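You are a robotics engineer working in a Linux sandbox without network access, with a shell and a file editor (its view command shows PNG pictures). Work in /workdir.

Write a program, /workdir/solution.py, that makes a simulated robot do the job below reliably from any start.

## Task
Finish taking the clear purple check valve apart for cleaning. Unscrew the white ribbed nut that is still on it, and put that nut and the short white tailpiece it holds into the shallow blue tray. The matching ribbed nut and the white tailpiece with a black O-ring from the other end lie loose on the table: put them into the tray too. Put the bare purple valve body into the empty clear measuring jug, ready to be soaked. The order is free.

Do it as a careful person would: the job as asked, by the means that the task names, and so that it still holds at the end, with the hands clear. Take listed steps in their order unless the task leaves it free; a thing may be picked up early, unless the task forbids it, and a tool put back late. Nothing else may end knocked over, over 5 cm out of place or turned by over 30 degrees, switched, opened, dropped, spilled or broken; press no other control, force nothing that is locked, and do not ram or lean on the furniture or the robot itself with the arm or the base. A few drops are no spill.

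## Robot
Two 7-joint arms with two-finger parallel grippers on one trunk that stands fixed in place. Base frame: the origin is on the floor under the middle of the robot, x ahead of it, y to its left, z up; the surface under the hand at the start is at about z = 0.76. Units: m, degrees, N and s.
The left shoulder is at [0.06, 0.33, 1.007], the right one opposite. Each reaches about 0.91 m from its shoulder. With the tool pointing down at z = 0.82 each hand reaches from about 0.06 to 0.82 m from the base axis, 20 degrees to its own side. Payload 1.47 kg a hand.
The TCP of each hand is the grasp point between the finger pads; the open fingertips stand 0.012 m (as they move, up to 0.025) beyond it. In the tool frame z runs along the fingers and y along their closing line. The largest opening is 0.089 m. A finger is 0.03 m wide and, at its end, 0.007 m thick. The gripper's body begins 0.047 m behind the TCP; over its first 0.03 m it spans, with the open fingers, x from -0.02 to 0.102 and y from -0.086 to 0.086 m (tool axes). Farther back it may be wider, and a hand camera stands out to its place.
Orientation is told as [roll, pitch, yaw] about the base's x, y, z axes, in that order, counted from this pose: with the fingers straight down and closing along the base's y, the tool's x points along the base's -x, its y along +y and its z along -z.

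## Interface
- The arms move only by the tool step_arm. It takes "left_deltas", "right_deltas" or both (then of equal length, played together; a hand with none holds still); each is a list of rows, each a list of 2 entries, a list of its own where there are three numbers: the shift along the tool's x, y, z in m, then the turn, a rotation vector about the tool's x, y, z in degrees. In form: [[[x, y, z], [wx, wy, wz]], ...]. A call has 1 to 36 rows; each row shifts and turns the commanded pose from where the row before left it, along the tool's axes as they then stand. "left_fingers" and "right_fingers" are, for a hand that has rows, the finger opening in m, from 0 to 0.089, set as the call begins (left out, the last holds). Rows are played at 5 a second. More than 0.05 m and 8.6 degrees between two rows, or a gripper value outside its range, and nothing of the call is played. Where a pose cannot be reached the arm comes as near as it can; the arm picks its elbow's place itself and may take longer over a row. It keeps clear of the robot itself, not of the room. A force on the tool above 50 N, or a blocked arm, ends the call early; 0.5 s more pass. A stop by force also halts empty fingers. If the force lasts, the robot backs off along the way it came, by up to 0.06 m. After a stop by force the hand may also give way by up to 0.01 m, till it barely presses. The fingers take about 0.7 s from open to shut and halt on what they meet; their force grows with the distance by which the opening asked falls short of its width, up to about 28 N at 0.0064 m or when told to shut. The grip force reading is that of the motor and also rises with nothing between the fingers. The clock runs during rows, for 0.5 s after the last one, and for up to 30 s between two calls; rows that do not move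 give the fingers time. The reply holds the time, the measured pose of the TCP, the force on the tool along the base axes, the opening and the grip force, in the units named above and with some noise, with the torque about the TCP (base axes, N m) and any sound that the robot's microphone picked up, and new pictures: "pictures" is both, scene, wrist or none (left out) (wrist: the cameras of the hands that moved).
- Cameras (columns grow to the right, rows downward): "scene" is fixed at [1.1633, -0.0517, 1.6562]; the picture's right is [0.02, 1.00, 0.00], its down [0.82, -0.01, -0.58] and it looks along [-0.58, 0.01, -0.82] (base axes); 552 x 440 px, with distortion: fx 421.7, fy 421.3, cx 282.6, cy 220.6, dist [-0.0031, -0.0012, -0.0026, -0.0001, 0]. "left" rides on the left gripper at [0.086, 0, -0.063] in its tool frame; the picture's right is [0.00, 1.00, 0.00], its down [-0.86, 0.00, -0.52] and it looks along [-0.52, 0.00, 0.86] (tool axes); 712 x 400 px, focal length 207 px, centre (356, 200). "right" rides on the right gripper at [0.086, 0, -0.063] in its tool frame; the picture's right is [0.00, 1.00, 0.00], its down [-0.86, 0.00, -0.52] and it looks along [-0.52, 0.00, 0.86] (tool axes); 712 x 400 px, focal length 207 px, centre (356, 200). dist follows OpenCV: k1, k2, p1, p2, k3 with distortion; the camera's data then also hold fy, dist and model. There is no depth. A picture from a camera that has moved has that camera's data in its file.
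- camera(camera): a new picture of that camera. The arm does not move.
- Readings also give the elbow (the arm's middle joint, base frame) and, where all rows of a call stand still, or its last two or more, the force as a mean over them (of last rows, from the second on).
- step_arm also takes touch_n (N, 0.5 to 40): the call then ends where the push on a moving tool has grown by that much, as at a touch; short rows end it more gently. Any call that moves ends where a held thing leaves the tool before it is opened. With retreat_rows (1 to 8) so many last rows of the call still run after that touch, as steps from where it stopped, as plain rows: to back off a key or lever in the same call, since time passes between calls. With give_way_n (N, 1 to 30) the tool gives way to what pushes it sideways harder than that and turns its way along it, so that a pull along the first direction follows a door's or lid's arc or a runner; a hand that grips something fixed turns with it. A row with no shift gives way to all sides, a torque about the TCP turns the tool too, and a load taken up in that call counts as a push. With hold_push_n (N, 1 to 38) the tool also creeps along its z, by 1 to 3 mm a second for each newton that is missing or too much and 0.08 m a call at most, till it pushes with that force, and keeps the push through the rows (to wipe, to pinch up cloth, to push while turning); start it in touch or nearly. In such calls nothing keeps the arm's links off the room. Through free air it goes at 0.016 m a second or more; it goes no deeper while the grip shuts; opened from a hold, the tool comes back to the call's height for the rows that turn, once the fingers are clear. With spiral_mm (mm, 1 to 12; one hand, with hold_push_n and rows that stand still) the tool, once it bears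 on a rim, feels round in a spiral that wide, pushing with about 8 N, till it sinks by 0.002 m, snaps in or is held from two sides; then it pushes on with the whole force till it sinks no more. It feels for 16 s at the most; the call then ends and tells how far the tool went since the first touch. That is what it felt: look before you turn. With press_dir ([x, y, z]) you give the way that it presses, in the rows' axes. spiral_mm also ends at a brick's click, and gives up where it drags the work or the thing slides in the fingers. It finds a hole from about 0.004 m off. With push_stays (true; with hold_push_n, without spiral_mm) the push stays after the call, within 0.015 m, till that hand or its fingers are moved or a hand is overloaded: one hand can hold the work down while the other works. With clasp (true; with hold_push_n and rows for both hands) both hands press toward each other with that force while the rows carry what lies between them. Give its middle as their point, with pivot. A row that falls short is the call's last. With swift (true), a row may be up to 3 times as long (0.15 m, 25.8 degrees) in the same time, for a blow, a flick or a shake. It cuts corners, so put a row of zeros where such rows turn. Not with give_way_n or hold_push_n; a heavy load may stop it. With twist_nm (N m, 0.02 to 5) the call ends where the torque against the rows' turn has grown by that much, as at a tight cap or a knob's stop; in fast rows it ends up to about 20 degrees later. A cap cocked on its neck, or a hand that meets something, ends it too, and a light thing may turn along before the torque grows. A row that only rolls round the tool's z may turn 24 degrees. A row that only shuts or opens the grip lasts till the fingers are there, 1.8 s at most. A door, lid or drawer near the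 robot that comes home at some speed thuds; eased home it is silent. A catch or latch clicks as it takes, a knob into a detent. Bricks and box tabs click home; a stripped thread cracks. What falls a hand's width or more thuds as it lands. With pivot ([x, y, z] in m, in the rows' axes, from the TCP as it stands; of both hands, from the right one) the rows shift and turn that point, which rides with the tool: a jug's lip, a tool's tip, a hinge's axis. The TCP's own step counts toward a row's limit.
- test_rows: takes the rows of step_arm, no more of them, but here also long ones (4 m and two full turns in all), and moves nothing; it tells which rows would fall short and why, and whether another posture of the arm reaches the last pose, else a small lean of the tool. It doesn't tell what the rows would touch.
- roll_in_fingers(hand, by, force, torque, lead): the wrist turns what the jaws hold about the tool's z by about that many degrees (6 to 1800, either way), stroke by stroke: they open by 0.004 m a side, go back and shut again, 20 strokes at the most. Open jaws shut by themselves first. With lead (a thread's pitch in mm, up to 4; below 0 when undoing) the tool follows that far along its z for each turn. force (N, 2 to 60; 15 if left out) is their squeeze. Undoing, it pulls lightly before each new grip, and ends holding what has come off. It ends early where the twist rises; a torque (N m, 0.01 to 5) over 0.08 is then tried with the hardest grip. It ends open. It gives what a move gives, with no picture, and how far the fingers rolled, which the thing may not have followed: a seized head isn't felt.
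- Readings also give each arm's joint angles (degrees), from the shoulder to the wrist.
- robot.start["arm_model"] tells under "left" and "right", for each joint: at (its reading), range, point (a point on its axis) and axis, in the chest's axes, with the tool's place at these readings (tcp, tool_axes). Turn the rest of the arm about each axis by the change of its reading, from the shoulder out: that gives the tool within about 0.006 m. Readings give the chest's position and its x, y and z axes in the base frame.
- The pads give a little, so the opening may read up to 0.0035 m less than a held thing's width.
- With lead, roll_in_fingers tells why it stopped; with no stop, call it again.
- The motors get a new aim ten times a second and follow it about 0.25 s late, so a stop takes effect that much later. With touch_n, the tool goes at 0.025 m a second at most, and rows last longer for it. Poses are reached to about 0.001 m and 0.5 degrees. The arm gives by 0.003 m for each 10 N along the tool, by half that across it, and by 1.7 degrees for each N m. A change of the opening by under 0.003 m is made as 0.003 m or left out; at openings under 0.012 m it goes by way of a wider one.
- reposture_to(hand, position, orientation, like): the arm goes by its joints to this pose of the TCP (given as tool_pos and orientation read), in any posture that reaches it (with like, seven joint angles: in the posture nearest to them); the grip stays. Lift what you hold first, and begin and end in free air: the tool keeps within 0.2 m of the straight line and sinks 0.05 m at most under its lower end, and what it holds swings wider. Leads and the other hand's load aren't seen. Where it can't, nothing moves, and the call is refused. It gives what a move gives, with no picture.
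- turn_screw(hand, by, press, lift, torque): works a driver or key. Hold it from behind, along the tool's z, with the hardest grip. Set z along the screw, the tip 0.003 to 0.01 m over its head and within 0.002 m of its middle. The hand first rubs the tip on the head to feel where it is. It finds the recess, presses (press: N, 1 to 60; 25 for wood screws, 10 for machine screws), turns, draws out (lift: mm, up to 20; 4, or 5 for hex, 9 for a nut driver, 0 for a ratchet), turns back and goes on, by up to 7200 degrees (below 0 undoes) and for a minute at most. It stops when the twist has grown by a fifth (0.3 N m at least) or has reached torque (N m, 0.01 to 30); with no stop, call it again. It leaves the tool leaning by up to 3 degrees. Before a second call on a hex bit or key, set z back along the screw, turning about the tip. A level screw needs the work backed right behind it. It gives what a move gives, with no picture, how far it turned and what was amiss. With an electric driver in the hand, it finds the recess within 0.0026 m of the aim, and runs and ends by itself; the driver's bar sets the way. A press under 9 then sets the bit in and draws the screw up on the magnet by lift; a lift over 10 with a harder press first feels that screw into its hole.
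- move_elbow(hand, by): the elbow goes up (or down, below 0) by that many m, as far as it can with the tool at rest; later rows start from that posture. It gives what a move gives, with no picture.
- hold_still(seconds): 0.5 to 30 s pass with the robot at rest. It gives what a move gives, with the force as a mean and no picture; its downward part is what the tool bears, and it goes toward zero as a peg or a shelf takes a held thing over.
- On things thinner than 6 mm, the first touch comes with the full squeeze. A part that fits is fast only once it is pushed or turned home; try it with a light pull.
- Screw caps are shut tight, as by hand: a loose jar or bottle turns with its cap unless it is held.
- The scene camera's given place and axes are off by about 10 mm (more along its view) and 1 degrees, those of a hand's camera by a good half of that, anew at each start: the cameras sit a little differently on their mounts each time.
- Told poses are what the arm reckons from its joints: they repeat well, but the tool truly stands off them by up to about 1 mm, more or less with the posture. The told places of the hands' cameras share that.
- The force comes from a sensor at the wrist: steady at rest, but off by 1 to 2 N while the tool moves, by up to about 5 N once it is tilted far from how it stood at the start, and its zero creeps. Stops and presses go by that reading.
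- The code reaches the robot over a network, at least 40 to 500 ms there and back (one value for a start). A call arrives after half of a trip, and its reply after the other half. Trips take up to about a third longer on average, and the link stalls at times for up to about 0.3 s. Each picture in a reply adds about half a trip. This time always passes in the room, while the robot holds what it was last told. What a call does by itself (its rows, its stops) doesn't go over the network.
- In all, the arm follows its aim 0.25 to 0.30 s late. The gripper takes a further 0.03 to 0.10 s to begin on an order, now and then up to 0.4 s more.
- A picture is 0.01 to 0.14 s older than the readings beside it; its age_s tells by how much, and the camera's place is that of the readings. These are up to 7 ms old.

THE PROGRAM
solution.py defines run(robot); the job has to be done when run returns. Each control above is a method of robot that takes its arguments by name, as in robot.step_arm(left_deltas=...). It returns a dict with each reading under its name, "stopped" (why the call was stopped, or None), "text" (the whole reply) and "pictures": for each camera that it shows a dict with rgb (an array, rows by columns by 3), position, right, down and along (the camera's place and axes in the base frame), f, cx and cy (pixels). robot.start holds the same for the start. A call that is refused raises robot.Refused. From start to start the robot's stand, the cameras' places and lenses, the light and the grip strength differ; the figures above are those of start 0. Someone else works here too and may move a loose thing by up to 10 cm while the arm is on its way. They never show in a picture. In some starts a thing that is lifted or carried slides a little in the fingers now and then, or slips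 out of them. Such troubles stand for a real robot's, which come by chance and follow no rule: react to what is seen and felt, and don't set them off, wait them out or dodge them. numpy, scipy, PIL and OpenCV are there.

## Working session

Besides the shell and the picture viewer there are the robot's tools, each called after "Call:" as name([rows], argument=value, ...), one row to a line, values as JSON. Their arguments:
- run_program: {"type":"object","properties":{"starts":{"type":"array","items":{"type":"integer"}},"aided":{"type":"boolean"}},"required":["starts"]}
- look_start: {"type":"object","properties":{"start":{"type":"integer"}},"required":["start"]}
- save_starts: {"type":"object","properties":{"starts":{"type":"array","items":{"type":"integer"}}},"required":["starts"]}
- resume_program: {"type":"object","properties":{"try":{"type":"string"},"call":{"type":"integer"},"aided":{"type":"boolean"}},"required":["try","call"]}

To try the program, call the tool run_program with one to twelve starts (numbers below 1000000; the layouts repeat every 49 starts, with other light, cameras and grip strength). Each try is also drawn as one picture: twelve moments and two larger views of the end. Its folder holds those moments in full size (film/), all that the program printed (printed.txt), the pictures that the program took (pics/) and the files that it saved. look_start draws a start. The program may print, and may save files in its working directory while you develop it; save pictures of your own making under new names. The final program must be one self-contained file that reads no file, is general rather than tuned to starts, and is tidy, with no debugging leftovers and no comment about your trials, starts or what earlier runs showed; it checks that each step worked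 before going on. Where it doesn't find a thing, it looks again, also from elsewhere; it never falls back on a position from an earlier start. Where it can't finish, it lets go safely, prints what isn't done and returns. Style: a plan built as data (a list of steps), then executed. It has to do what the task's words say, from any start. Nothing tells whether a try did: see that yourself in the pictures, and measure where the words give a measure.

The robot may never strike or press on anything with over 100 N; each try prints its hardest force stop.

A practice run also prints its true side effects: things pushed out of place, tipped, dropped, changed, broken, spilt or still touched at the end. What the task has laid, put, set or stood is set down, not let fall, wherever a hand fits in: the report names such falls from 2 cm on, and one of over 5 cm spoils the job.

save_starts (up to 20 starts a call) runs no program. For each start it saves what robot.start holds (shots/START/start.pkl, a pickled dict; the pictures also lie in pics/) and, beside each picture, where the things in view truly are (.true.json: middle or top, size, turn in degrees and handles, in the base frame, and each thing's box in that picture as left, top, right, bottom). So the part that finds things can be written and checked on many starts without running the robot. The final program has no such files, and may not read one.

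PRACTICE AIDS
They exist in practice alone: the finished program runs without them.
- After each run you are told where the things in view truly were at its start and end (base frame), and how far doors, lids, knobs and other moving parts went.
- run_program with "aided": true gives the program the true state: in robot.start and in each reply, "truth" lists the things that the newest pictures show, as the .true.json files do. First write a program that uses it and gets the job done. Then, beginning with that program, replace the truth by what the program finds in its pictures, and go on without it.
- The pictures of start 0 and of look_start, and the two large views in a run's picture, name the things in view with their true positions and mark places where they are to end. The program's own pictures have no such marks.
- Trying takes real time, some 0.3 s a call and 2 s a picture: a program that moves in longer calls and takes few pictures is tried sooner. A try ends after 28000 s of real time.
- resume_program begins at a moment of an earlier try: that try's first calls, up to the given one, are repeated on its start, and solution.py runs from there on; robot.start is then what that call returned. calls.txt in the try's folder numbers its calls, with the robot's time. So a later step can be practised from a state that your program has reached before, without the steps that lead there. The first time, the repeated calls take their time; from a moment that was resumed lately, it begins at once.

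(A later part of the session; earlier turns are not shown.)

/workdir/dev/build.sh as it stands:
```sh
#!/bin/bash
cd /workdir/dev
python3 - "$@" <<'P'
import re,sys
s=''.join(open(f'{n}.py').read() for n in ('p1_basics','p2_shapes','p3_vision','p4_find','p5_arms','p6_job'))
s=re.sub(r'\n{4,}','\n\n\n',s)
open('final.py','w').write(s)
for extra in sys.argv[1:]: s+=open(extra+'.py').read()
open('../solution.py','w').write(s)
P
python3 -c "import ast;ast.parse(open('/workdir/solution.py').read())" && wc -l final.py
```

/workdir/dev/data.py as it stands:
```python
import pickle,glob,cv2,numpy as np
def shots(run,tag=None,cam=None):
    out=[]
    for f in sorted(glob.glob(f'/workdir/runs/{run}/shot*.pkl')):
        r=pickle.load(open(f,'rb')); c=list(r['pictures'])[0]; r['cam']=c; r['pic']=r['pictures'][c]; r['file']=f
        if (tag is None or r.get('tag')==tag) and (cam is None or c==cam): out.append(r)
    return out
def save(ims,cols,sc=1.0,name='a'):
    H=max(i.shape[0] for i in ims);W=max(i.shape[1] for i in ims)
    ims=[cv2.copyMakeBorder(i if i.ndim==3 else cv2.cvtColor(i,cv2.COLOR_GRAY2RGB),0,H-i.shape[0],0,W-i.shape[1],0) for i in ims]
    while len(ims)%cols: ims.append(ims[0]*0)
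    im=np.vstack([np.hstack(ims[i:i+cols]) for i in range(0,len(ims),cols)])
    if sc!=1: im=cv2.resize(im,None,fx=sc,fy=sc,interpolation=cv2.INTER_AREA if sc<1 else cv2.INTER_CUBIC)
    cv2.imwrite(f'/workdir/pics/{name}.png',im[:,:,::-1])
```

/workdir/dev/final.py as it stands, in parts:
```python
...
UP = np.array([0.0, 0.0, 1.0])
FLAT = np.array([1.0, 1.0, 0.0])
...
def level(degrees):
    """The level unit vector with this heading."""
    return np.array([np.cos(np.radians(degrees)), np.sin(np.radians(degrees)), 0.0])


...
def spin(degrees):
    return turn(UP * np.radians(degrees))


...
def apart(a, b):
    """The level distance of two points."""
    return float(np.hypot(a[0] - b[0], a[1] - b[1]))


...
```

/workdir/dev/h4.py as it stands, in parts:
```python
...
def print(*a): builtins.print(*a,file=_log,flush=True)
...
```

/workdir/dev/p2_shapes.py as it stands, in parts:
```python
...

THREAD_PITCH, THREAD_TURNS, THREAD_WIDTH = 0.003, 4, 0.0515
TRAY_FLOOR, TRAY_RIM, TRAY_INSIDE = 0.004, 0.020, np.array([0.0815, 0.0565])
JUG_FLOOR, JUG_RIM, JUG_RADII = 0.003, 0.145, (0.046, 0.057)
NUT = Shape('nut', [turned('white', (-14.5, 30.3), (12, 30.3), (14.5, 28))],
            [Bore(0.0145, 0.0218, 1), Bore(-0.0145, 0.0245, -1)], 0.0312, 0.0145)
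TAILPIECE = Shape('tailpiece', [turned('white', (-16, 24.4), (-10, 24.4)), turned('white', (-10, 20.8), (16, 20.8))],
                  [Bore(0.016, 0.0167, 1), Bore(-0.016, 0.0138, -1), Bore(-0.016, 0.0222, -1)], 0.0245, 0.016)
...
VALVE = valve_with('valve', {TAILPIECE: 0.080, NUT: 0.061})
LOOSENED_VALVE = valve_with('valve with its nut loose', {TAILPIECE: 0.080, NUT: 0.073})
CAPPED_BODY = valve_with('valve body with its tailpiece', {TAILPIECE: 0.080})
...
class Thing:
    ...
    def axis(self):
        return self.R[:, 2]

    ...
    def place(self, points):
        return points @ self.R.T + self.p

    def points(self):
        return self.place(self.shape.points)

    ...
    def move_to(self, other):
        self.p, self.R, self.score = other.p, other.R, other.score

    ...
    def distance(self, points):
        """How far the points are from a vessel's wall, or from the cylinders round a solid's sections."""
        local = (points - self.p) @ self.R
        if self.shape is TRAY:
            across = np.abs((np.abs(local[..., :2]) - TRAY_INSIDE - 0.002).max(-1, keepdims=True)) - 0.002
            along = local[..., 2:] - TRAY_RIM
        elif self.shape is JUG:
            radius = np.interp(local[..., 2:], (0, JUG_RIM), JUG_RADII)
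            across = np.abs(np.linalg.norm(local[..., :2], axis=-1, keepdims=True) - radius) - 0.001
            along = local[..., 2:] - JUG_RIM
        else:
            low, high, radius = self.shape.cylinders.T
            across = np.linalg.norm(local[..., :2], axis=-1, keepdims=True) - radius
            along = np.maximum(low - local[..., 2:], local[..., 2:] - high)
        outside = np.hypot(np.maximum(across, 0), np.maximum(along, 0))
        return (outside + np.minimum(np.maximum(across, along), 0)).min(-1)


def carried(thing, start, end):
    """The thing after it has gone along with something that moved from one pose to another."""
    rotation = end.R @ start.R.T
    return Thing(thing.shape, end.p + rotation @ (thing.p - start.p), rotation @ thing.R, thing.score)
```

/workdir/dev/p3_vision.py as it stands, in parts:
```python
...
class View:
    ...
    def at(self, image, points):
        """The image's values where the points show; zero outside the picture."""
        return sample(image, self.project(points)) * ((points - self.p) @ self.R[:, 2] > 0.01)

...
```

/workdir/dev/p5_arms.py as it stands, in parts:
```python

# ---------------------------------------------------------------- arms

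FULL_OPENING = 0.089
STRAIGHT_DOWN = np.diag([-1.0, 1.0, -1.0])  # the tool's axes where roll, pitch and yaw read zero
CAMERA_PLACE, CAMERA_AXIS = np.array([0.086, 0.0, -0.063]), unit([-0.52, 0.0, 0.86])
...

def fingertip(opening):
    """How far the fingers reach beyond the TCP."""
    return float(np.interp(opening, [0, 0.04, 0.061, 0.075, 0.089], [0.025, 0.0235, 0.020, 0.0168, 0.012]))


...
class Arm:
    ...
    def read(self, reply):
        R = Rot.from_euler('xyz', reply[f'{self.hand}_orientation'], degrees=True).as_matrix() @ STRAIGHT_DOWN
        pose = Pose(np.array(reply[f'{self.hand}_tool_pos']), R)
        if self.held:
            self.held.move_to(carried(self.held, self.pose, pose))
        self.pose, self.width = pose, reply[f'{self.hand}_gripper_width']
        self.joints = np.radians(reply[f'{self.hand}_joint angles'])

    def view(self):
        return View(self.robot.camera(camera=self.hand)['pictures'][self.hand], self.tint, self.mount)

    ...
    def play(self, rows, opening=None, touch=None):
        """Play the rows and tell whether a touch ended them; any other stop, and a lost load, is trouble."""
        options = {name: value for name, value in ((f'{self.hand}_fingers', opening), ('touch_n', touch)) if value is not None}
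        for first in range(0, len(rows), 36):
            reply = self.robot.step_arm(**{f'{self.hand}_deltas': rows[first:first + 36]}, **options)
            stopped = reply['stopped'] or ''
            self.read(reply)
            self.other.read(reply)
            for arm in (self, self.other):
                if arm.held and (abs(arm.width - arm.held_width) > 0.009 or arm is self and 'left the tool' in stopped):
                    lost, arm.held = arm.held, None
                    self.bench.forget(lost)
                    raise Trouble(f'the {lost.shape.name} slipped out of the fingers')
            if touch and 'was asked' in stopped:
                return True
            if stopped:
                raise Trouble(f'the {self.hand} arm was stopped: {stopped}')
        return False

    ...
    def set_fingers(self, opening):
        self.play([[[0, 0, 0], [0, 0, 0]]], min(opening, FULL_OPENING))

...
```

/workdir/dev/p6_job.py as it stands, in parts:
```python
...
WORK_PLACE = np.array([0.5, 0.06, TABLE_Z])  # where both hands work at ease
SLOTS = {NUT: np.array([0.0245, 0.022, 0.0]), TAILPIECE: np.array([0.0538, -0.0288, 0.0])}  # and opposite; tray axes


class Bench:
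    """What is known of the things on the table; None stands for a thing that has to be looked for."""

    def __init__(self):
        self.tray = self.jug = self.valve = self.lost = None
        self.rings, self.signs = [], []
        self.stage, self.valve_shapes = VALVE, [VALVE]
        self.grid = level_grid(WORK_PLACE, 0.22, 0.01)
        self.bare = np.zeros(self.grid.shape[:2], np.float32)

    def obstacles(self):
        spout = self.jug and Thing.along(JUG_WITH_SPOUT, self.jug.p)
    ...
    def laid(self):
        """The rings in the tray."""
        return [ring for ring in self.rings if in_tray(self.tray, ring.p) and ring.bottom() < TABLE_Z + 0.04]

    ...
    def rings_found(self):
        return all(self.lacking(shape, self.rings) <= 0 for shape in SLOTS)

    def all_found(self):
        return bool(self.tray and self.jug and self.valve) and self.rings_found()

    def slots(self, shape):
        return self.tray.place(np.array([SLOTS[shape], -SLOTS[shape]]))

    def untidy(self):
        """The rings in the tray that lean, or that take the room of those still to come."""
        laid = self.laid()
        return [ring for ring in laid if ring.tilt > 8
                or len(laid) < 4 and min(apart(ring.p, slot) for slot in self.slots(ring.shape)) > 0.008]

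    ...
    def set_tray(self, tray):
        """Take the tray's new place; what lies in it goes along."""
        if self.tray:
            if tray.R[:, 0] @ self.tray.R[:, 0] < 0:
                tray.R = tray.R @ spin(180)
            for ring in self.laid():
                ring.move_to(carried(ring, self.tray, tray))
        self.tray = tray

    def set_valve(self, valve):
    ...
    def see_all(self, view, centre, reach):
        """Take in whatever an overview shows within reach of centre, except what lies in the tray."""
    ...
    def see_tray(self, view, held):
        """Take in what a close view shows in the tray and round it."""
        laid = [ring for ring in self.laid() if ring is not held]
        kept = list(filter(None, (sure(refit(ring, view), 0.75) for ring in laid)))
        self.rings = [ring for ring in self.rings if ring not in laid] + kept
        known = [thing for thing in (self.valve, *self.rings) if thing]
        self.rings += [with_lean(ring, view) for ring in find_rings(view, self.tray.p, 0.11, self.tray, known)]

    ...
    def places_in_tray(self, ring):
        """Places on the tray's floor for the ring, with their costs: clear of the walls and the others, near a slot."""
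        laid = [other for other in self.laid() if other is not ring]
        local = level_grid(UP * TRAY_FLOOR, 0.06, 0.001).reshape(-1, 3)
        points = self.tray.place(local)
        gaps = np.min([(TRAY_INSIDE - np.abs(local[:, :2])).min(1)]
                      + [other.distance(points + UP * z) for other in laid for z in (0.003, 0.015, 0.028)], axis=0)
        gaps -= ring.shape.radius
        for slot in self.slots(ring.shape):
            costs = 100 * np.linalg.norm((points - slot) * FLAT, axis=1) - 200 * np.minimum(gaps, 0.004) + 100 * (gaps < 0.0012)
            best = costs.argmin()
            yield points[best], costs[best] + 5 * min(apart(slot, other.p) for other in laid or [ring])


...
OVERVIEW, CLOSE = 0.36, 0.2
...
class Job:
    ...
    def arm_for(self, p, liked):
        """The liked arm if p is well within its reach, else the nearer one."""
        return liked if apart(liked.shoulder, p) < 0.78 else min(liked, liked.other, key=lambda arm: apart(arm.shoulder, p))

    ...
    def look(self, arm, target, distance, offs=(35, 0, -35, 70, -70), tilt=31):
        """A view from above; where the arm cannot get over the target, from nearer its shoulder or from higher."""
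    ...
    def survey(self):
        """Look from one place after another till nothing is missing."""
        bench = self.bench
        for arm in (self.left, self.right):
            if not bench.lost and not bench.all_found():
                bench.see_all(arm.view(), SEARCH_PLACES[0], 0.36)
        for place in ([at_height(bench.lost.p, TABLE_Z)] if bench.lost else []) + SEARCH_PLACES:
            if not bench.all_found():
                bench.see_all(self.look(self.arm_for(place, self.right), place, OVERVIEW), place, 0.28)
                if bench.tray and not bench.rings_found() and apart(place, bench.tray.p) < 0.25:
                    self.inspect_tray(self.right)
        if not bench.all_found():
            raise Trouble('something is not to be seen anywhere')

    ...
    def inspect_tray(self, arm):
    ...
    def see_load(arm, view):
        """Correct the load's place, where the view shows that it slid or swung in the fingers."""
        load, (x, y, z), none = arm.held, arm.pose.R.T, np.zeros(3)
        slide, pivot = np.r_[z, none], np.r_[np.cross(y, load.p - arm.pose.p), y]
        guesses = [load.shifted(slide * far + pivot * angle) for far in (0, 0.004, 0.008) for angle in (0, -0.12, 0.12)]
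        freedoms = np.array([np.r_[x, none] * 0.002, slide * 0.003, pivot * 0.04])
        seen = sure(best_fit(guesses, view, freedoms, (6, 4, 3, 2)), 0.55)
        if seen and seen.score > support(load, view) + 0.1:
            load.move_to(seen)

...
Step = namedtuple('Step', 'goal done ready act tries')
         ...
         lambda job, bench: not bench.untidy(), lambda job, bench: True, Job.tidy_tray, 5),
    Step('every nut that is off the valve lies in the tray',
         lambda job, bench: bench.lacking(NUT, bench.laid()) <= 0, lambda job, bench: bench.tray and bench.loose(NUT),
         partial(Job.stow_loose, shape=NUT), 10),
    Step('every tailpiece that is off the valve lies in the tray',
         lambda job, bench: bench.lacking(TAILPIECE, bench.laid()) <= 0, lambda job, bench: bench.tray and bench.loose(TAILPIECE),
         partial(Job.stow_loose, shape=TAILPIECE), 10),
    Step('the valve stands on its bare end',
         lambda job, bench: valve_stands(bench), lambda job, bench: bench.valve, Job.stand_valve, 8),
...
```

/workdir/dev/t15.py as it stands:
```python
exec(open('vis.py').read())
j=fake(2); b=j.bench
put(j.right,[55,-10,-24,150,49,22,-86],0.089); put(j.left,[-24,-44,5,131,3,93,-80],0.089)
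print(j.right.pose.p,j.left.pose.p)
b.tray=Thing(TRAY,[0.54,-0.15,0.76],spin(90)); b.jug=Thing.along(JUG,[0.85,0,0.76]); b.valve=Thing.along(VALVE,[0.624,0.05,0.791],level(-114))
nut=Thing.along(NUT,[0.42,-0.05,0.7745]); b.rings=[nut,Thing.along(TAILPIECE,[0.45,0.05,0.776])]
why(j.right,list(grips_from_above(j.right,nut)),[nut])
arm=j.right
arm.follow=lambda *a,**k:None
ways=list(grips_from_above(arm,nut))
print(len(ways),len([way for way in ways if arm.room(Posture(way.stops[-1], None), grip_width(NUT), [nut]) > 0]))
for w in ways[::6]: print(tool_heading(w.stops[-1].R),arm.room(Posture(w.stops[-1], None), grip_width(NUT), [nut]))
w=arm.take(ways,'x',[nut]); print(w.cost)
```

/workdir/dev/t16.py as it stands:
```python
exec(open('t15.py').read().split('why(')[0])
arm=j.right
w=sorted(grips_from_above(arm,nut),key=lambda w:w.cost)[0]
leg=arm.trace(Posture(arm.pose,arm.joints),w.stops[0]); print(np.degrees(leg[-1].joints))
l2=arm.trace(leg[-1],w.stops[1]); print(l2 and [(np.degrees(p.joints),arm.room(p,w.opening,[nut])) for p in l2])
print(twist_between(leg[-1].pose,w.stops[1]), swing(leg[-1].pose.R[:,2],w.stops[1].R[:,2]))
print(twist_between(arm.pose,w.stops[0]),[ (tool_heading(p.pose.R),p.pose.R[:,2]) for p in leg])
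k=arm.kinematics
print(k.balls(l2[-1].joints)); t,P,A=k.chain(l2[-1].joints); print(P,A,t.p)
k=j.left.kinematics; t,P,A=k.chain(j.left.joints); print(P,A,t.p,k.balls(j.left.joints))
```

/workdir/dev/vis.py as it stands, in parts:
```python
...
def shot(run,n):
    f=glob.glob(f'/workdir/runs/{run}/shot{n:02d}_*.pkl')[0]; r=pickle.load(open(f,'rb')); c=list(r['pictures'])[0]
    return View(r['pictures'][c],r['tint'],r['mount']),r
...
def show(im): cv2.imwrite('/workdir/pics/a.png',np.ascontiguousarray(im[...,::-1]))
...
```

```bash
cd /workdir/runs; sed -n 1,60p 013_start4/log.txt | cut -c1-170 | grep -v "take a\|pic"; echo ...; sed -n '186,207p;259,279p;334,346p;384,392p;416,440p' 013_start4/log.txt | cut -c1-170
```

```text
STEP the tray, the jug, the valve and its loose parts are found t=0 cpu=0
   see_all 
        tray [0.550 -0.088 0.760] tilt 0 s=0.98 ERR [9.8 12.0 0.0] (0)
        jug [0.864 0.061 0.760] tilt 0 s=0.82 ERR [13.8 10.6 0.0] (0)
        valve [0.634 0.111 0.791] tilt 90 s=0.66 ERR [10.5 10.8 0.0] (90)
        tailpiece [0.460 0.109 0.776] tilt 0 s=0.93 ERR [9.8 9.3 0.0] (0)
        nut [0.430 0.010 0.774] tilt 0 s=0.84 ERR [10.4 9.8 0.5] (0)
        signs []
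STEP the left camera is calibrated t=0 cpu=2
   #2 t6.3 r n15 [0.2995 -0.4000 1.1000] h60 t0 F [0.4 0.2 0.7] T [-0.02 0.05 0.00] w 0.089 [17 -48 -19 131 -14 95 -57]  
   take its parking place cost 0.00 room 328.0
   #3 t13.3 l n30 [0.5527 -0.0837 0.9271] h59 t15 F [-0.3 -0.6 0.4] T [0.08 -0.04 -0.01] w 0.089 [52 41 -11 66 -8 77 105]  
   #5 t16.9 l n10 [0.4992 -0.0776 0.9182] h-11 t35 F [1.3 -0.1 -1.1] T [0.00 0.06 0.00] w 0.089 [58 14 -13 119 -44 24 72]  
   #7 t20.3 l n9 [0.5381 -0.0499 0.8317] h-76 t31 F [-0.4 0.4 -0.2] T [-0.05 -0.03 0.00] w 0.089 [-8 35 45 117 -4 15 -46]  
   #9 t23.9 l n9 [0.5458 -0.0903 0.9262] h-140 t15 F [-1.5 0.1 0.8] T [0.00 -0.23 0.04] w 0.089 [8 50 48 66 -20 78 -91]  
      calibrate [-4.5 -6.3 -7.6 1.1 -16.5 2.8] tray [0.540 -0.100 0.760] tilt 0 s=0.93 ERR [0.1 -0.5 0.0] (0)
STEP the right camera is calibrated t=23.9 cpu=2
   #11 t28.7 l n15 [0.2994 0.4002 1.0989] h-60 t0 F [-0.4 -0.1 0.4] T [0.02 -0.08 -0.01] w 0.089 [-43 -46 15 131 11 94 -91]  
   take its parking place cost 0.00 room 328.0
   #12 t33.1 r n17 [0.5419 -0.1054 0.9268] h-75 t15 F [0.5 0.0 0.1] T [-0.01 0.05 -0.01] w 0.089 [12 18 21 102 -22 67 117]  
   #14 t36.7 r n10 [0.4878 -0.0966 0.9189] h-4 t35 F [0.5 0.5 0.4] T [-0.07 0.14 -0.04] w 0.089 [8 -6 24 141 -50 23 80]  
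   #16 t40.5 r n9 [0.5206 -0.1362 0.8818] h61 t31 F [0.2 0.3 0.6] T [-0.09 0.10 0.01] w 0.089 [22 3 -3 136 51 26 -85]  
   #18 t43.9 r n9 [0.5366 -0.0965 0.9267] h126 t15 F [-0.7 -0.3 1.1] T [0.03 -0.13 -0.02] w 0.089 [21 16 -0 103 16 66 -113]  
      calibrate [2.5 -1.1 -4.4 -11.4 -2.5 -0.4] tray [0.539 -0.102 0.760] tilt 0 s=0.93 ERR [-0.9 -2.0 0.0] (0)
STEP every nut that is off the valve lies in the tray t=43.9 cpu=3
   #20 t47.0 r n7 [0.4221 -0.0284 0.8759] h77 t31 F [-0.3 0.2 0.9] T [-0.08 0.01 -0.01] w 0.089 [29 -1 8 142 55 24 -88]  
   look_for_ring nut [0.420 -0.002 0.774] tilt 0 s=1.00 ERR [-0.1 -2.1 0.5] (0)
   #22 t51.4 r n8 [0.4216 -0.0046 0.8498] h132 t15 F [-0.7 0.0 0.7] T [-0.01 -0.13 -0.01] w 0.089 [28 13 8 122 18 48 -108]  
   take the nut cost 2.33 room 14.7
      refit nut [0.420 -0.002 0.774] tilt 0 s=0.81 ERR [0.3 -2.0 0.5] (0) by [0.4 0.2 0.0]
   #24 t55.6 r n13 [0.4222 -0.0033 0.7887] h132 t15 F [-0.1 0.0 1.2] T [-0.02 -0.05 0.00] w 0.089 [31 21 6 123 20 40 -111]  
   #25 t57.7 r n1 [0.4223 -0.0034 0.7890] h132 t15 F [-0.2 -0.2 0.9] T [0.02 -0.05 0.00] w 0.0634 [31 21 6 123 20 40 -111]  
   #26 t59.6 r n5 [0.4226 -0.0038 0.8389] h132 t15 F [-0.5 -0.1 0.0] T [0.00 -0.08 -0.02] w 0.0634 [30 15 6 122 18 47 -109]  
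   #27 t61.7 r n4 [0.5197 -0.0792 0.8406] h134 t15 F [-0.1 0.0 0.1] T [0.00 -0.05 0.01] w 0.0634 [21 23 2 108 16 55 -120]  
      moved inlet union nut [0.42, 0.0, 0.774] -> [0.518, -0.076, 0.826] 0
   see_load nut [0.518 -0.078 0.826] tilt 0 s=0.81 ERR [-0.4 -1.9 0.1] (0) sup 0.96
      refit tray [0.539 -0.101 0.760] tilt 0 s=0.86 ERR [-0.6 -1.2 0.0] (0) by [0.3 0.7 0.0]
   #29 t63.7 r n1 [0.5208 -0.0778 0.8390] h134 t15 F [-0.3 0.2 0.1] T [-0.03 -0.06 0.01] w 0.0634 [21 23 3 108 16 55 -121]  
...
   #99 t220.3 r n14 [0.4993 0.0978 0.9052] h-165 t0 F [-1.3 1.9 -0.1] T [0.09 0.04 0.00] w 0.0611 [12 39 44 84 -28 69 -135]  
   #100 t223.5 r n11 [0.4999 0.0968 0.9145] h-166 t0 F [0.0 -0.1 -0.2] T [0.01 -0.03 0.00] w 0.0611 [12 38 44 83 -27 70 -135]  
   #101 t224.6 r n1 [0.4999 0.0968 0.9144] h-166 t0 F [0.0 -0.1 0.0] T [0.03 0.00 0.00] w 0.0611 [12 38 44 83 -27 70 -135]  
   #102 t226.6 r n5 [0.5001 0.0966 0.9615] h-166 t0 F [0.3 0.0 -0.2] T [0.00 0.05 0.00] w 0.0611 [13 36 45 78 -25 76 -136]  
TROUBLE Trouble('the right arm has no clear way to a place in the tray')
   #103 t229.5 r n2 [0.5003 0.0967 0.9815] h-166 t0 F [-0.2 -0.1 0.0] T [0.01 -0.03 0.00] w 0.0611 [14 36 45 75 -25 80 -137]  
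   #104 t245.2 r n36 [0.5011 0.0968 0.9098] h-166 t0 F [-0.1 0.2 -0.4] T [-0.02 -0.02 0.00] w 0.0611 [12 38 44 84 -27 69 -135] STOP 
   #105 t246.6 r n1 [0.5000 0.0966 0.9097] h-166 t0 F [0.4 0.0 0.4] T [0.01 0.07 0.00] w 0.0752 [12 38 44 84 -27 69 -135]  
   #106 t248.1 r n3 [0.5003 0.0969 0.9656] h-166 t0 F [-0.1 -0.1 0.0] T [0.01 -0.03 0.00] w 0.0752 [13 36 45 78 -25 76 -136]  
   #107 t249.5 l n3 [0.5004 0.1039 0.8148] h-86 t90 F [0.9 1.6 0.5] T [0.04 0.01 -0.15] w 0.0602 [-72 94 67 130 10 29 -122] STOP 
   #108 t250.9 l n1 [0.5004 0.1040 0.8148] h-86 t90 F [0.2 1.7 0.3] T [0.05 0.02 -0.09] w 0.0742 [-72 94 67 130 10 29 -122]  
   #109 t252.4 l n3 [0.4963 0.1598 0.8149] h-86 t90 F [0.6 1.5 0.3] T [0.02 0.01 -0.13] w 0.0742 [-80 91 66 129 9 37 -121]  
STEP every nut that is off the valve lies in the tray t=252.4 cpu=21
   #110 t255.9 l n12 [0.3006 0.3995 1.1002] h-60 t0 F [-0.4 -0.6 -0.1] T [0.12 -0.07 0.00] w 0.0883 [-146 53 153 130 -22 100 -46]  
   take its parking place cost 0.00 room 178.7
   #111 reposture left [-19 -44 2 131 1 92 -78] None
   #112 t264.5 r n15 [0.4940 0.0570 1.0037] h79 t31 F [-0.2 0.6 0.6] T [-0.11 0.02 -0.01] w 0.089 [-4 7 41 114 25 40 -59]  
   take a viewpoint cost 0.00 room 79.0
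      moved outlet tailpiece [0.5, 0.099, 0.903] -> [0.504, 0.098, 0.903] 180
      moved outlet union nut [0.5, 0.099, 0.885] -> [0.503, 0.098, 0.901] 5
   #113 pic 24 right
TROUBLE Trouble('the nut is no longer where it was')
   #132 t308.4 r n1 [0.5030 0.0960 0.9052] h-106 t0 F [-0.4 -0.2 0.5] T [0.05 -0.07 0.00] w 0.0614 [30 32 19 84 -10 65 156]  
   #133 t310.5 r n6 [0.5029 0.0965 0.9052] h-75 t0 F [0.6 1.5 0.1] T [0.10 -0.01 -0.02] w 0.0614 [26 33 23 85 -13 65 127]  
   #134 t314.4 r n14 [0.5034 0.0964 0.9076] h-165 t0 F [0.0 -0.2 -0.7] T [0.02 0.00 0.01] w 0.0614 [0 53 69 81 -48 79 -125]  
   #135 t317.6 r n11 [0.5035 0.0966 0.9176] h-165 t0 F [0.2 0.1 -0.4] T [-0.01 0.02 0.00] w 0.0614 [0 52 69 80 -48 80 -125]  
   #136 t318.7 r n1 [0.5035 0.0965 0.9174] h-165 t0 F [0.1 0.0 -0.5] T [0.00 0.01 0.01] w 0.0614 [0 52 69 80 -48 80 -125]  
   #137 t320.7 r n5 [0.5031 0.0969 0.9627] h-165 t0 F [0.0 -0.1 -0.1] T [0.03 -0.02 -0.01] w 0.0614 [2 49 70 75 -45 85 -127]  
   #138 t322.5 r n3 [0.5294 -0.0036 0.9619] h-165 t0 F [0.0 -0.1 -0.4] T [0.01 -0.02 0.00] w 0.0614 [-18 45 76 89 -44 81 -133]  
   #139 t328.8 r n26 [0.5620 -0.1262 0.8329] h-8 t0 F [0.2 0.4 -0.5] T [-0.06 0.02 0.00] w 0.0611 [-10 28 36 109 -21 50 44]  
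   take a place in the tray cost 0.46 room 3.3
      moved outlet union nut [0.503, 0.099, 0.901] -> [0.561, -0.126, 0.832] 1
   #140 pic 31 right
   see_load nut [0.562 -0.126 0.825] tilt 0 s=0.00 ERR [1.0 -0.2 -7.1] (1) sup 0.09
      refit tray [0.538 -0.102 0.760] tilt 0 s=0.87 ERR [-1.2 -2.0 0.0] (0) by [-1.0 0.3 0.0]
   #141 t330.6 r n1 [0.5613 -0.1253 0.8336] h-8 t1 F [0.1 -0.4 -0.2] T [0.06 0.01 0.00] w 0.0611 [-10 28 36 109 -22 50 45]  
   take a place in the tray cost -0.06 room 3.3
   #142 t333.0 r n6 [0.5608 -0.1250 0.8110] h-8 t1 F [-0.2 0.3 0.8] T [-0.01 0.03 -0.01] w 0.0611 [-9 30 34 110 -23 47 46] STOP 
   #143 t334.4 r n2 [0.5607 -0.1267 0.8331] h-8 t0 F [0.3 -0.2 -0.3] T [0.03 0.04 0.00] w 0.0611 [-10 27 36 110 -21 50 44]  
   #144 t337.4 r n10 [0.5171 -0.1374 0.8819] h61 t31 F [0.2 0.3 -0.1] T [-0.06 0.09 0.02] w 0.0611 [-69 24 85 141 -5 15 -44]  
   take a viewpoint cost 0.00 room 50.9
      moved outlet union nut [0.561, -0.126, 0.832] -> [0.518, -0.138, 0.88] 31
   #145 pic 32 right
   #163 t371.5 r n1 [0.6393 0.1007 0.8218] h95 t1 F [0.4 -0.1 -0.1] T [0.03 0.05 0.00] w 0.0611 [28 72 30 32 -29 80 -51]  
   take a free place cost 2.94 room 5.0
   #164 t373.2 r n4 [0.6392 0.0998 0.8026] h94 t1 F [0.0 -0.1 -0.3] T [0.03 0.01 0.00] w 0.0611 [28 72 30 34 -29 78 -50]  
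   #165 t376.7 r n15 [0.6400 0.0998 0.7805] h94 t0 F [0.9 0.1 0.8] T [0.01 0.10 0.01] w 0.0611 [27 74 30 35 -29 75 -50] STOP 
   #166 t378.2 r n1 [0.6400 0.0998 0.7805] h94 t0 F [0.4 0.0 0.2] T [0.00 0.06 0.01] w 0.089 [27 74 30 35 -29 75 -50]  
   #167 t379.8 r n3 [0.6398 0.1005 0.8350] h94 t0 F [0.5 -0.3 0.0] T [0.05 0.07 0.00] w 0.089 [32 75 29 21 -28 86 -53]  
   #168 t381.2 l n3 [0.5010 0.1049 0.8155] h-86 t90 F [0.6 1.2 0.6] T [0.09 0.02 -0.11] w 0.0602 [0 41 -3 123 93 92 -164] STOP 
   #169 t382.5 l n1 [0.5010 0.1050 0.8154] h-86 t90 F [0.3 1.6 -0.2] T [-0.02 0.01 -0.10] w 0.0742 [0 41 -3 123 93 92 -164]  
   #170 t384.2 l n3 [0.4969 0.1601 0.8152] h-85 t90 F [0.9 1.5 0.1] T [0.02 0.01 -0.17] w 0.0742 [-4 41 -7 122 87 96 -164]  
STEP the tray, the jug, the valve and its loose parts are found t=384.2 cpu=26
   #171 t387.6 l n12 [0.3007 0.4009 1.0995] h-60 t0 F [-0.8 0.4 0.3] T [-0.06 -0.13 -0.02] w 0.0883 [-16 -44 -1 131 -0 92 -76]  
   take its parking place cost 0.00 room 277.4
TROUBLE Trouble('the right arm has no clear way to a viewpoint')
   #181 t410.2 r n1 [0.5592 -0.1260 0.8360] h-18 t0 F [-0.3 -0.2 -0.4] T [0.04 -0.04 0.00] w 0.0614 [12 22 12 111 -6 47 44]  
   take a place in the tray cost -0.29 room 5.0
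   #182 t412.4 r n6 [0.5596 -0.1257 0.8167] h-18 t0 F [0.1 -0.3 -0.5] T [0.05 0.02 0.00] w 0.0614 [12 25 11 111 -7 45 45] STOP 
   #183 t413.6 r n1 [0.5586 -0.1263 0.8362] h-18 t0 F [0.3 -0.2 -0.6] T [0.03 0.03 0.01] w 0.0614 [11 22 12 111 -5 47 44]  
   #184 t416.8 r n11 [0.5188 -0.1379 0.8820] h61 t31 F [-0.1 0.5 0.1] T [-0.09 0.05 -0.01] w 0.0614 [-15 3 34 137 49 25 -84]  
   take a viewpoint cost 0.00 room 62.2
      moved outlet union nut [0.561, -0.126, 0.827] -> [0.522, -0.132, 0.873] 30
   #185 pic 41 right
      refit tray [0.539 -0.102 0.760] tilt 0 s=0.98 ERR [-0.0 -2.1 0.0] (0) by [0.7 0.2 0.0]
        nut [0.522 -0.133 0.872] tilt 31 s=0.78 ERR [0.4 -1.2 0.1] (31)
        nut [0.518 -0.077 0.779] tilt 0 s=1.00 ERR [-1.0 -2.4 0.5] (0)
   #193 t433.0 r n11 [0.5603 -0.1272 0.8371] h-18 t0 F [0.0 0.2 -0.7] T [-0.01 0.00 0.00] w 0.0614 [11 23 12 110 -6 48 44]  
   take a place in the tray cost -0.03 room 5.4
      moved outlet union nut [0.522, -0.132, 0.872] -> [0.561, -0.127, 0.826] 1
   #194 pic 44 right
   see_load nut [0.561 -0.128 0.826] tilt 0 s=0.78 ERR [-0.4 -1.3 -0.0] (1) sup 0.80
      refit tray [0.538 -0.102 0.760] tilt 0 s=0.89 ERR [-0.9 -2.2 0.0] (0) by [-0.8 -0.1 0.0]
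   #195 t434.9 r n1 [0.5589 -0.1262 0.8368] h-18 t0 F [0.3 -0.2 -0.4] T [0.04 0.03 0.01] w 0.0614 [11 22 12 111 -6 48 44]  
   take a place in the tray cost -0.29 room 5.4
   #196 t437.0 r n6 [0.5582 -0.1271 0.8095] h-18 t0 F [-0.3 -0.4 -0.4] T [0.07 -0.05 0.00] w 0.0614 [12 25 11 112 -7 44 45]  
   #197 t440.1 r n12 [0.5597 -0.1268 0.7900] h-18 t0 F [-0.1 -0.5 0.3] T [0.05 -0.04 0.00] w 0.0614 [12 27 11 112 -7 41 45] STOP 
   #198 t441.4 r n1 [0.5589 -0.1267 0.7901] h-18 t0 F [0.1 -0.2 0.0] T [0.03 0.02 0.00] w 0.0675 [12 27 11 112 -7 41 45]  
   #199 t443.0 r n3 [0.5587 -0.1277 0.8445] h-18 t0 F [-0.2 0.4 -0.1] T [-0.05 -0.04 0.00] w 0.0675 [11 22 12 111 -5 48 44]  
   #200 t446.2 r n11 [0.5176 -0.1371 0.8816] h60 t31 F [-0.2 0.4 0.5] T [-0.07 0.04 -0.01] w 0.0883 [-13 2 33 137 50 24 -84]  
   take a viewpoint cost 0.00 room 72.4
      moved outlet union nut [0.561, -0.127, 0.826] -> [0.56, -0.126, 0.778] 0
   #201 pic 45 right
      refit tray [0.539 -0.102 0.760] tilt 0 s=0.87 ERR [-0.3 -2.2 0.0] (0) by [0.6 0.1 0.0]
      refit nut [0.560 -0.128 0.778] tilt 0 s=1.00 ERR [0.1 -2.2 0.5] (0) by [-0.6 -0.5 0.0]
      refit nut [0.518 -0.078 0.779] tilt 0 s=1.00 ERR [-1.1 -2.6 0.5] (0) by [0.1 -0.2 0.0]
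   see_tray 
        tray [0.539 -0.102 0.760] tilt 0 s=0.87 ERR [-0.3 -2.2 0.0] (0)
        nut [0.560 -0.128 0.778] tilt 0 s=1.00 ERR [0.1 -2.2 0.5] (0)
        nut [0.518 -0.078 0.779] tilt 0 s=1.00 ERR [-1.1 -2.6 0.5] (0)
```

```bash
cd /workdir/dev; python3 - <<'E'
import json,glob
f=sorted(glob.glob('/workdir/shots/0/pics/*.true.json'))
for t in json.load(open(f[-1])) if isinstance(json.load(open(f[-1])),list) else json.load(open(f[-1])).get('things',[]): print({k:v for k,v in t.items() if k!='box'})
print(f)
E
cat > t17.py <<'E'
exec(open('vis.py').read())
v,r=shot('013_start4',45); v2,_=shot('013_start4',44)
show(np.hstack([cv2.resize(v.rgb[60:340,200:520],None,fx=3,fy=3,interpolation=cv2.INTER_CUBIC),cv2.resize(v2.rgb[100:380,200:520],None,fx=3,fy=3,interpolation=cv2.INTER_CUBIC)]))
E
python3 t17.py
```

```text
{'name': 'clear check valve', 'centre': [0.674, 0.05, 0.791], 'size': [0.061, 0.061, 0.192], 'yaw': -24.0, 'tilt': 90, 'foot_top_z': [0.76, 0.821]}
{'name': 'outlet tailpiece', 'centre': [0.641, -0.023, 0.791], 'size': [0.049, 0.049, 0.032], 'yaw': 156.0, 'tilt': 90, 'foot_top_z': [0.766, 0.816]}
{'name': 'blue parts tray', 'centre': [0.59, -0.15, 0.77], 'size': [0.17, 0.12, 0.02], 'yaw': -90.0, 'tilt': 0, 'foot_top_z': [0.76, 0.78]}
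{'name': 'inlet tailpiece', 'centre': [0.5, 0.05, 0.776], 'size': [0.049, 0.049, 0.032], 'yaw': -90.0, 'tilt': 0, 'foot_top_z': [0.76, 0.792]}
{'name': 'parts tray', 'top': [0.59, -0.15, 0.764], 'size': [0.164, 0.114], 'yaw': -90.0}
{'name': 'inlet union nut', 'centre': [0.47, -0.05, 0.774], 'size': [0.061, 0.061, 0.029], 'yaw': -90.0, 'tilt': 0, 'foot_top_z': [0.76, 0.789]}
{'name': 'measuring jug', 'centre': [0.915, 0.0, 0.832], 'size': [0.173, 0.12, 0.145], 'yaw': 0.0, 'tilt': 0, 'foot_top_z': [0.76, 0.905], 'handles': [[0.995, 0.0, 0.84]]}
{'name': 'inlet o-ring', 'centre': [0.5, 0.05, 0.791], 'size': [0.044, 0.043, 0.003], 'yaw': -90.0, 'tilt': 0, 'foot_top_z': [0.79, 0.792]}
['/workdir/shots/0/pics/000_left.true.json', '/workdir/shots/0/pics/000_right.true.json', '/workdir/shots/0/pics/000_scene.true.json']
```

View /workdir/pics/a.png

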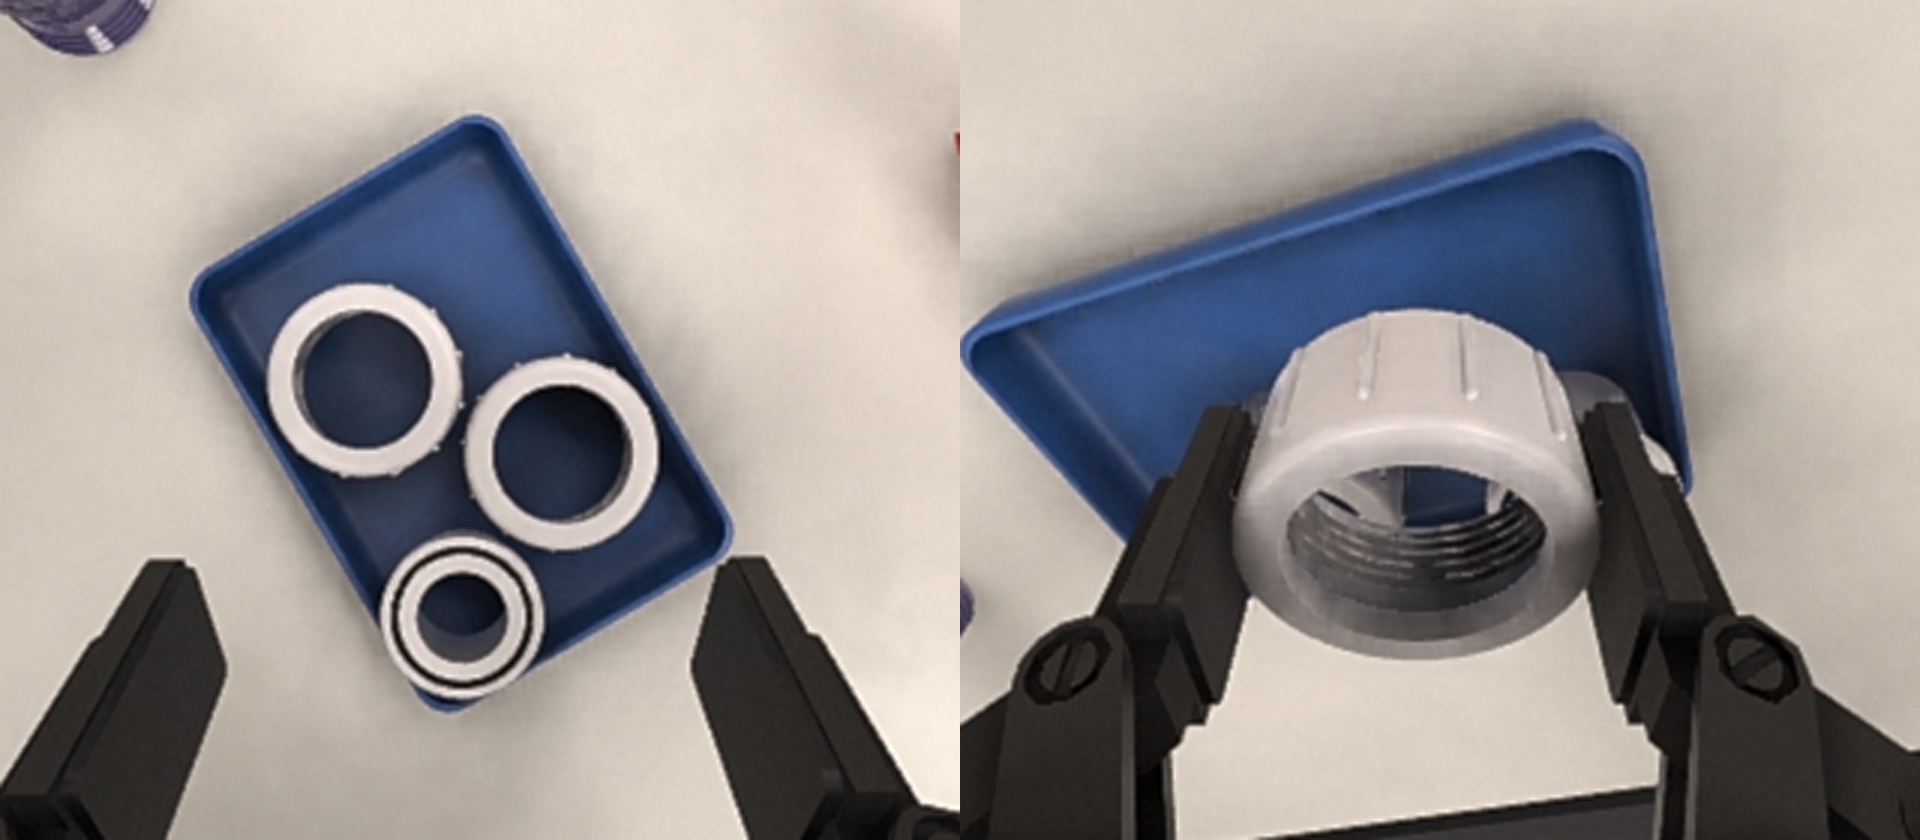

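```bash
cd /workdir/dev; cat > ed.py <<'E'
def sub(f,a,b,n=1):
    s=open(f).read(); assert s.count(a)>=1,(f,a); assert n==0 or s.count(a)==n,(f,a,s.count(a)); open(f,'w').write(s.replace(a,b))
def between(f,a,b,new):
    s=open(f).read(); assert s.count(a)==1,(f,a,s.count(a)); i=s.index(a); j=s.index(b,i); open(f,'w').write(s[:i]+new+s[j:])
E
python3 - <<'E'
from ed import *
f='p2_shapes.py'
sub(f,"np.array([0.0815, 0.0565])","np.array([0.082, 0.057])")
sub(f,"], 0.0312, 0.0145)","], 0.0316, 0.0145)")
sub(f,"{TAILPIECE: 0.080, NUT: 0.073}","{TAILPIECE: 0.080, NUT: 0.076}")
sub(f,"- TRAY_INSIDE - 0.002).max(-1, keepdims=True)) - 0.002","- TRAY_INSIDE - 0.0015).max(-1, keepdims=True)) - 0.0015")
sub(f,"THREAD_PITCH, THREAD_TURNS, THREAD_WIDTH = 0.003, 4, 0.0515","THREAD_PITCH, THREAD_TURNS, THREAD_WIDTH, PIPE_RADIUS = 0.003, 4, 0.0515, 0.0208")
f='p5_arms.py'
sub(f,"min(opening, FULL_OPENING))","opening)")
sub(f,"        options = {name: value","        opening = opening and min(opening, FULL_OPENING)\n        options = {name: value")
f='p6_job.py'
between(f,"SLOTS = {","\n\n\nclass Bench","""SLOTS = {TAILPIECE: np.array([[-0.058, 0.033, 0.0], [0.053, -0.028, 0.0]]),  # in the tray's axes: a zigzag, filled from one end
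         NUT: np.array([[-0.033, -0.0225, 0.0], [0.018, 0.0225, 0.0]])}""")
sub(f,"""    def slots(self, shape):
        return self.tray.place(np.array([SLOTS[shape], -SLOTS[shape]]))
""","""    def slots(self, shape):
        return self.tray.place(SLOTS[shape])
""")
sub(f,"for slot in self.slots(ring.shape)) > 0.008]","for slot in self.slots(ring.shape)) > 0.01]")
between(f,"        if self.tray:\n            if tray.R[:, 0]","        self.tray = tray\n","""        if tray.R[:, 0] @ (self.tray.R[:, 0] if self.tray else level(90)) < 0:
            tray.R = tray.R @ spin(180)
        for ring in self.laid():
            ring.move_to(carried(ring, self.tray, tray) if self.tray else ring)
""")
sub(f,"            ring.move_to(carried(ring, self.tray, tray) if self.tray else ring)","            ring.move_to(carried(ring, self.tray, tray))")
sub(f,"""        laid = [ring for ring in self.laid() if ring is not held]
        kept""","""        laid = [ring for ring in self.laid() if ring is not held and view.at(view.open, ring.points()).mean() > 0.6]
        kept""")
between(f,"        gaps = np.min([(TRAY_INSIDE - np.abs(local","\n\n\n# ------","""        foot = PIPE_RADIUS if ring.shape is TAILPIECE and ring.axis[2] < 0 else ring.shape.radius
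        gaps = np.min([(TRAY_INSIDE - np.abs(local[:, :2])).min(1) - foot + 0.002]
                      + [other.distance(points + UP * z) - ring.shape.radius for other in laid for z in (0.003, 0.015, 0.028)], 0)
        for rank, slot in enumerate(self.slots(ring.shape)):
            costs = 100 * np.linalg.norm((points - slot) * FLAT, axis=1) - 300 * np.minimum(gaps, 0.005) + 100 * (gaps < 0.002)
            yield points[costs.argmin()], costs.min() + 2 * rank""")
sub(f,"for far in (0, 0.004, 0.008)","for far in (0, 0.004, 0.008, -0.005)")
between(f,"            if not bench.all_found():\n                bench.see_all(self.look(","        if not bench.all_found():\n            raise","""            with suppress(Trouble):
                if not bench.all_found():
                    bench.see_all(self.look(self.arm_for(place, self.right), place, OVERVIEW), place, 0.28)
                if bench.tray and not bench.rings_found() and apart(place, bench.tray.p) < 0.25:
                    self.inspect_tray(self.right)
""")
s=open(f).read()
i=s.index("    Step('every nut that is off"); j=s.index("    Step('every tailpiece that is off"); k=s.index("    Step('the valve stands on its bare end'")
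open(f,'w').write(s[:i]+s[j:k]+s[i:j]+s[k:])
E
./build.sh footer; python3 t16.py | head -3
```

```text
1481 final.py
[ 0.416 -0.083  0.881] [0.299 0.399 1.102]
[ 50.441   7.648 -12.704 129.586   2.456  42.975  -1.815]
[(array([ 50.211,  11.349, -12.371, 130.785,   3.902,  38.193,  -2.857]), 0.03134542394765919), (array([ 49.807,  15.449, -11.756, 131.464,   5.63 ,  33.528,  -4.097]), 0.013997142857142767)]
```

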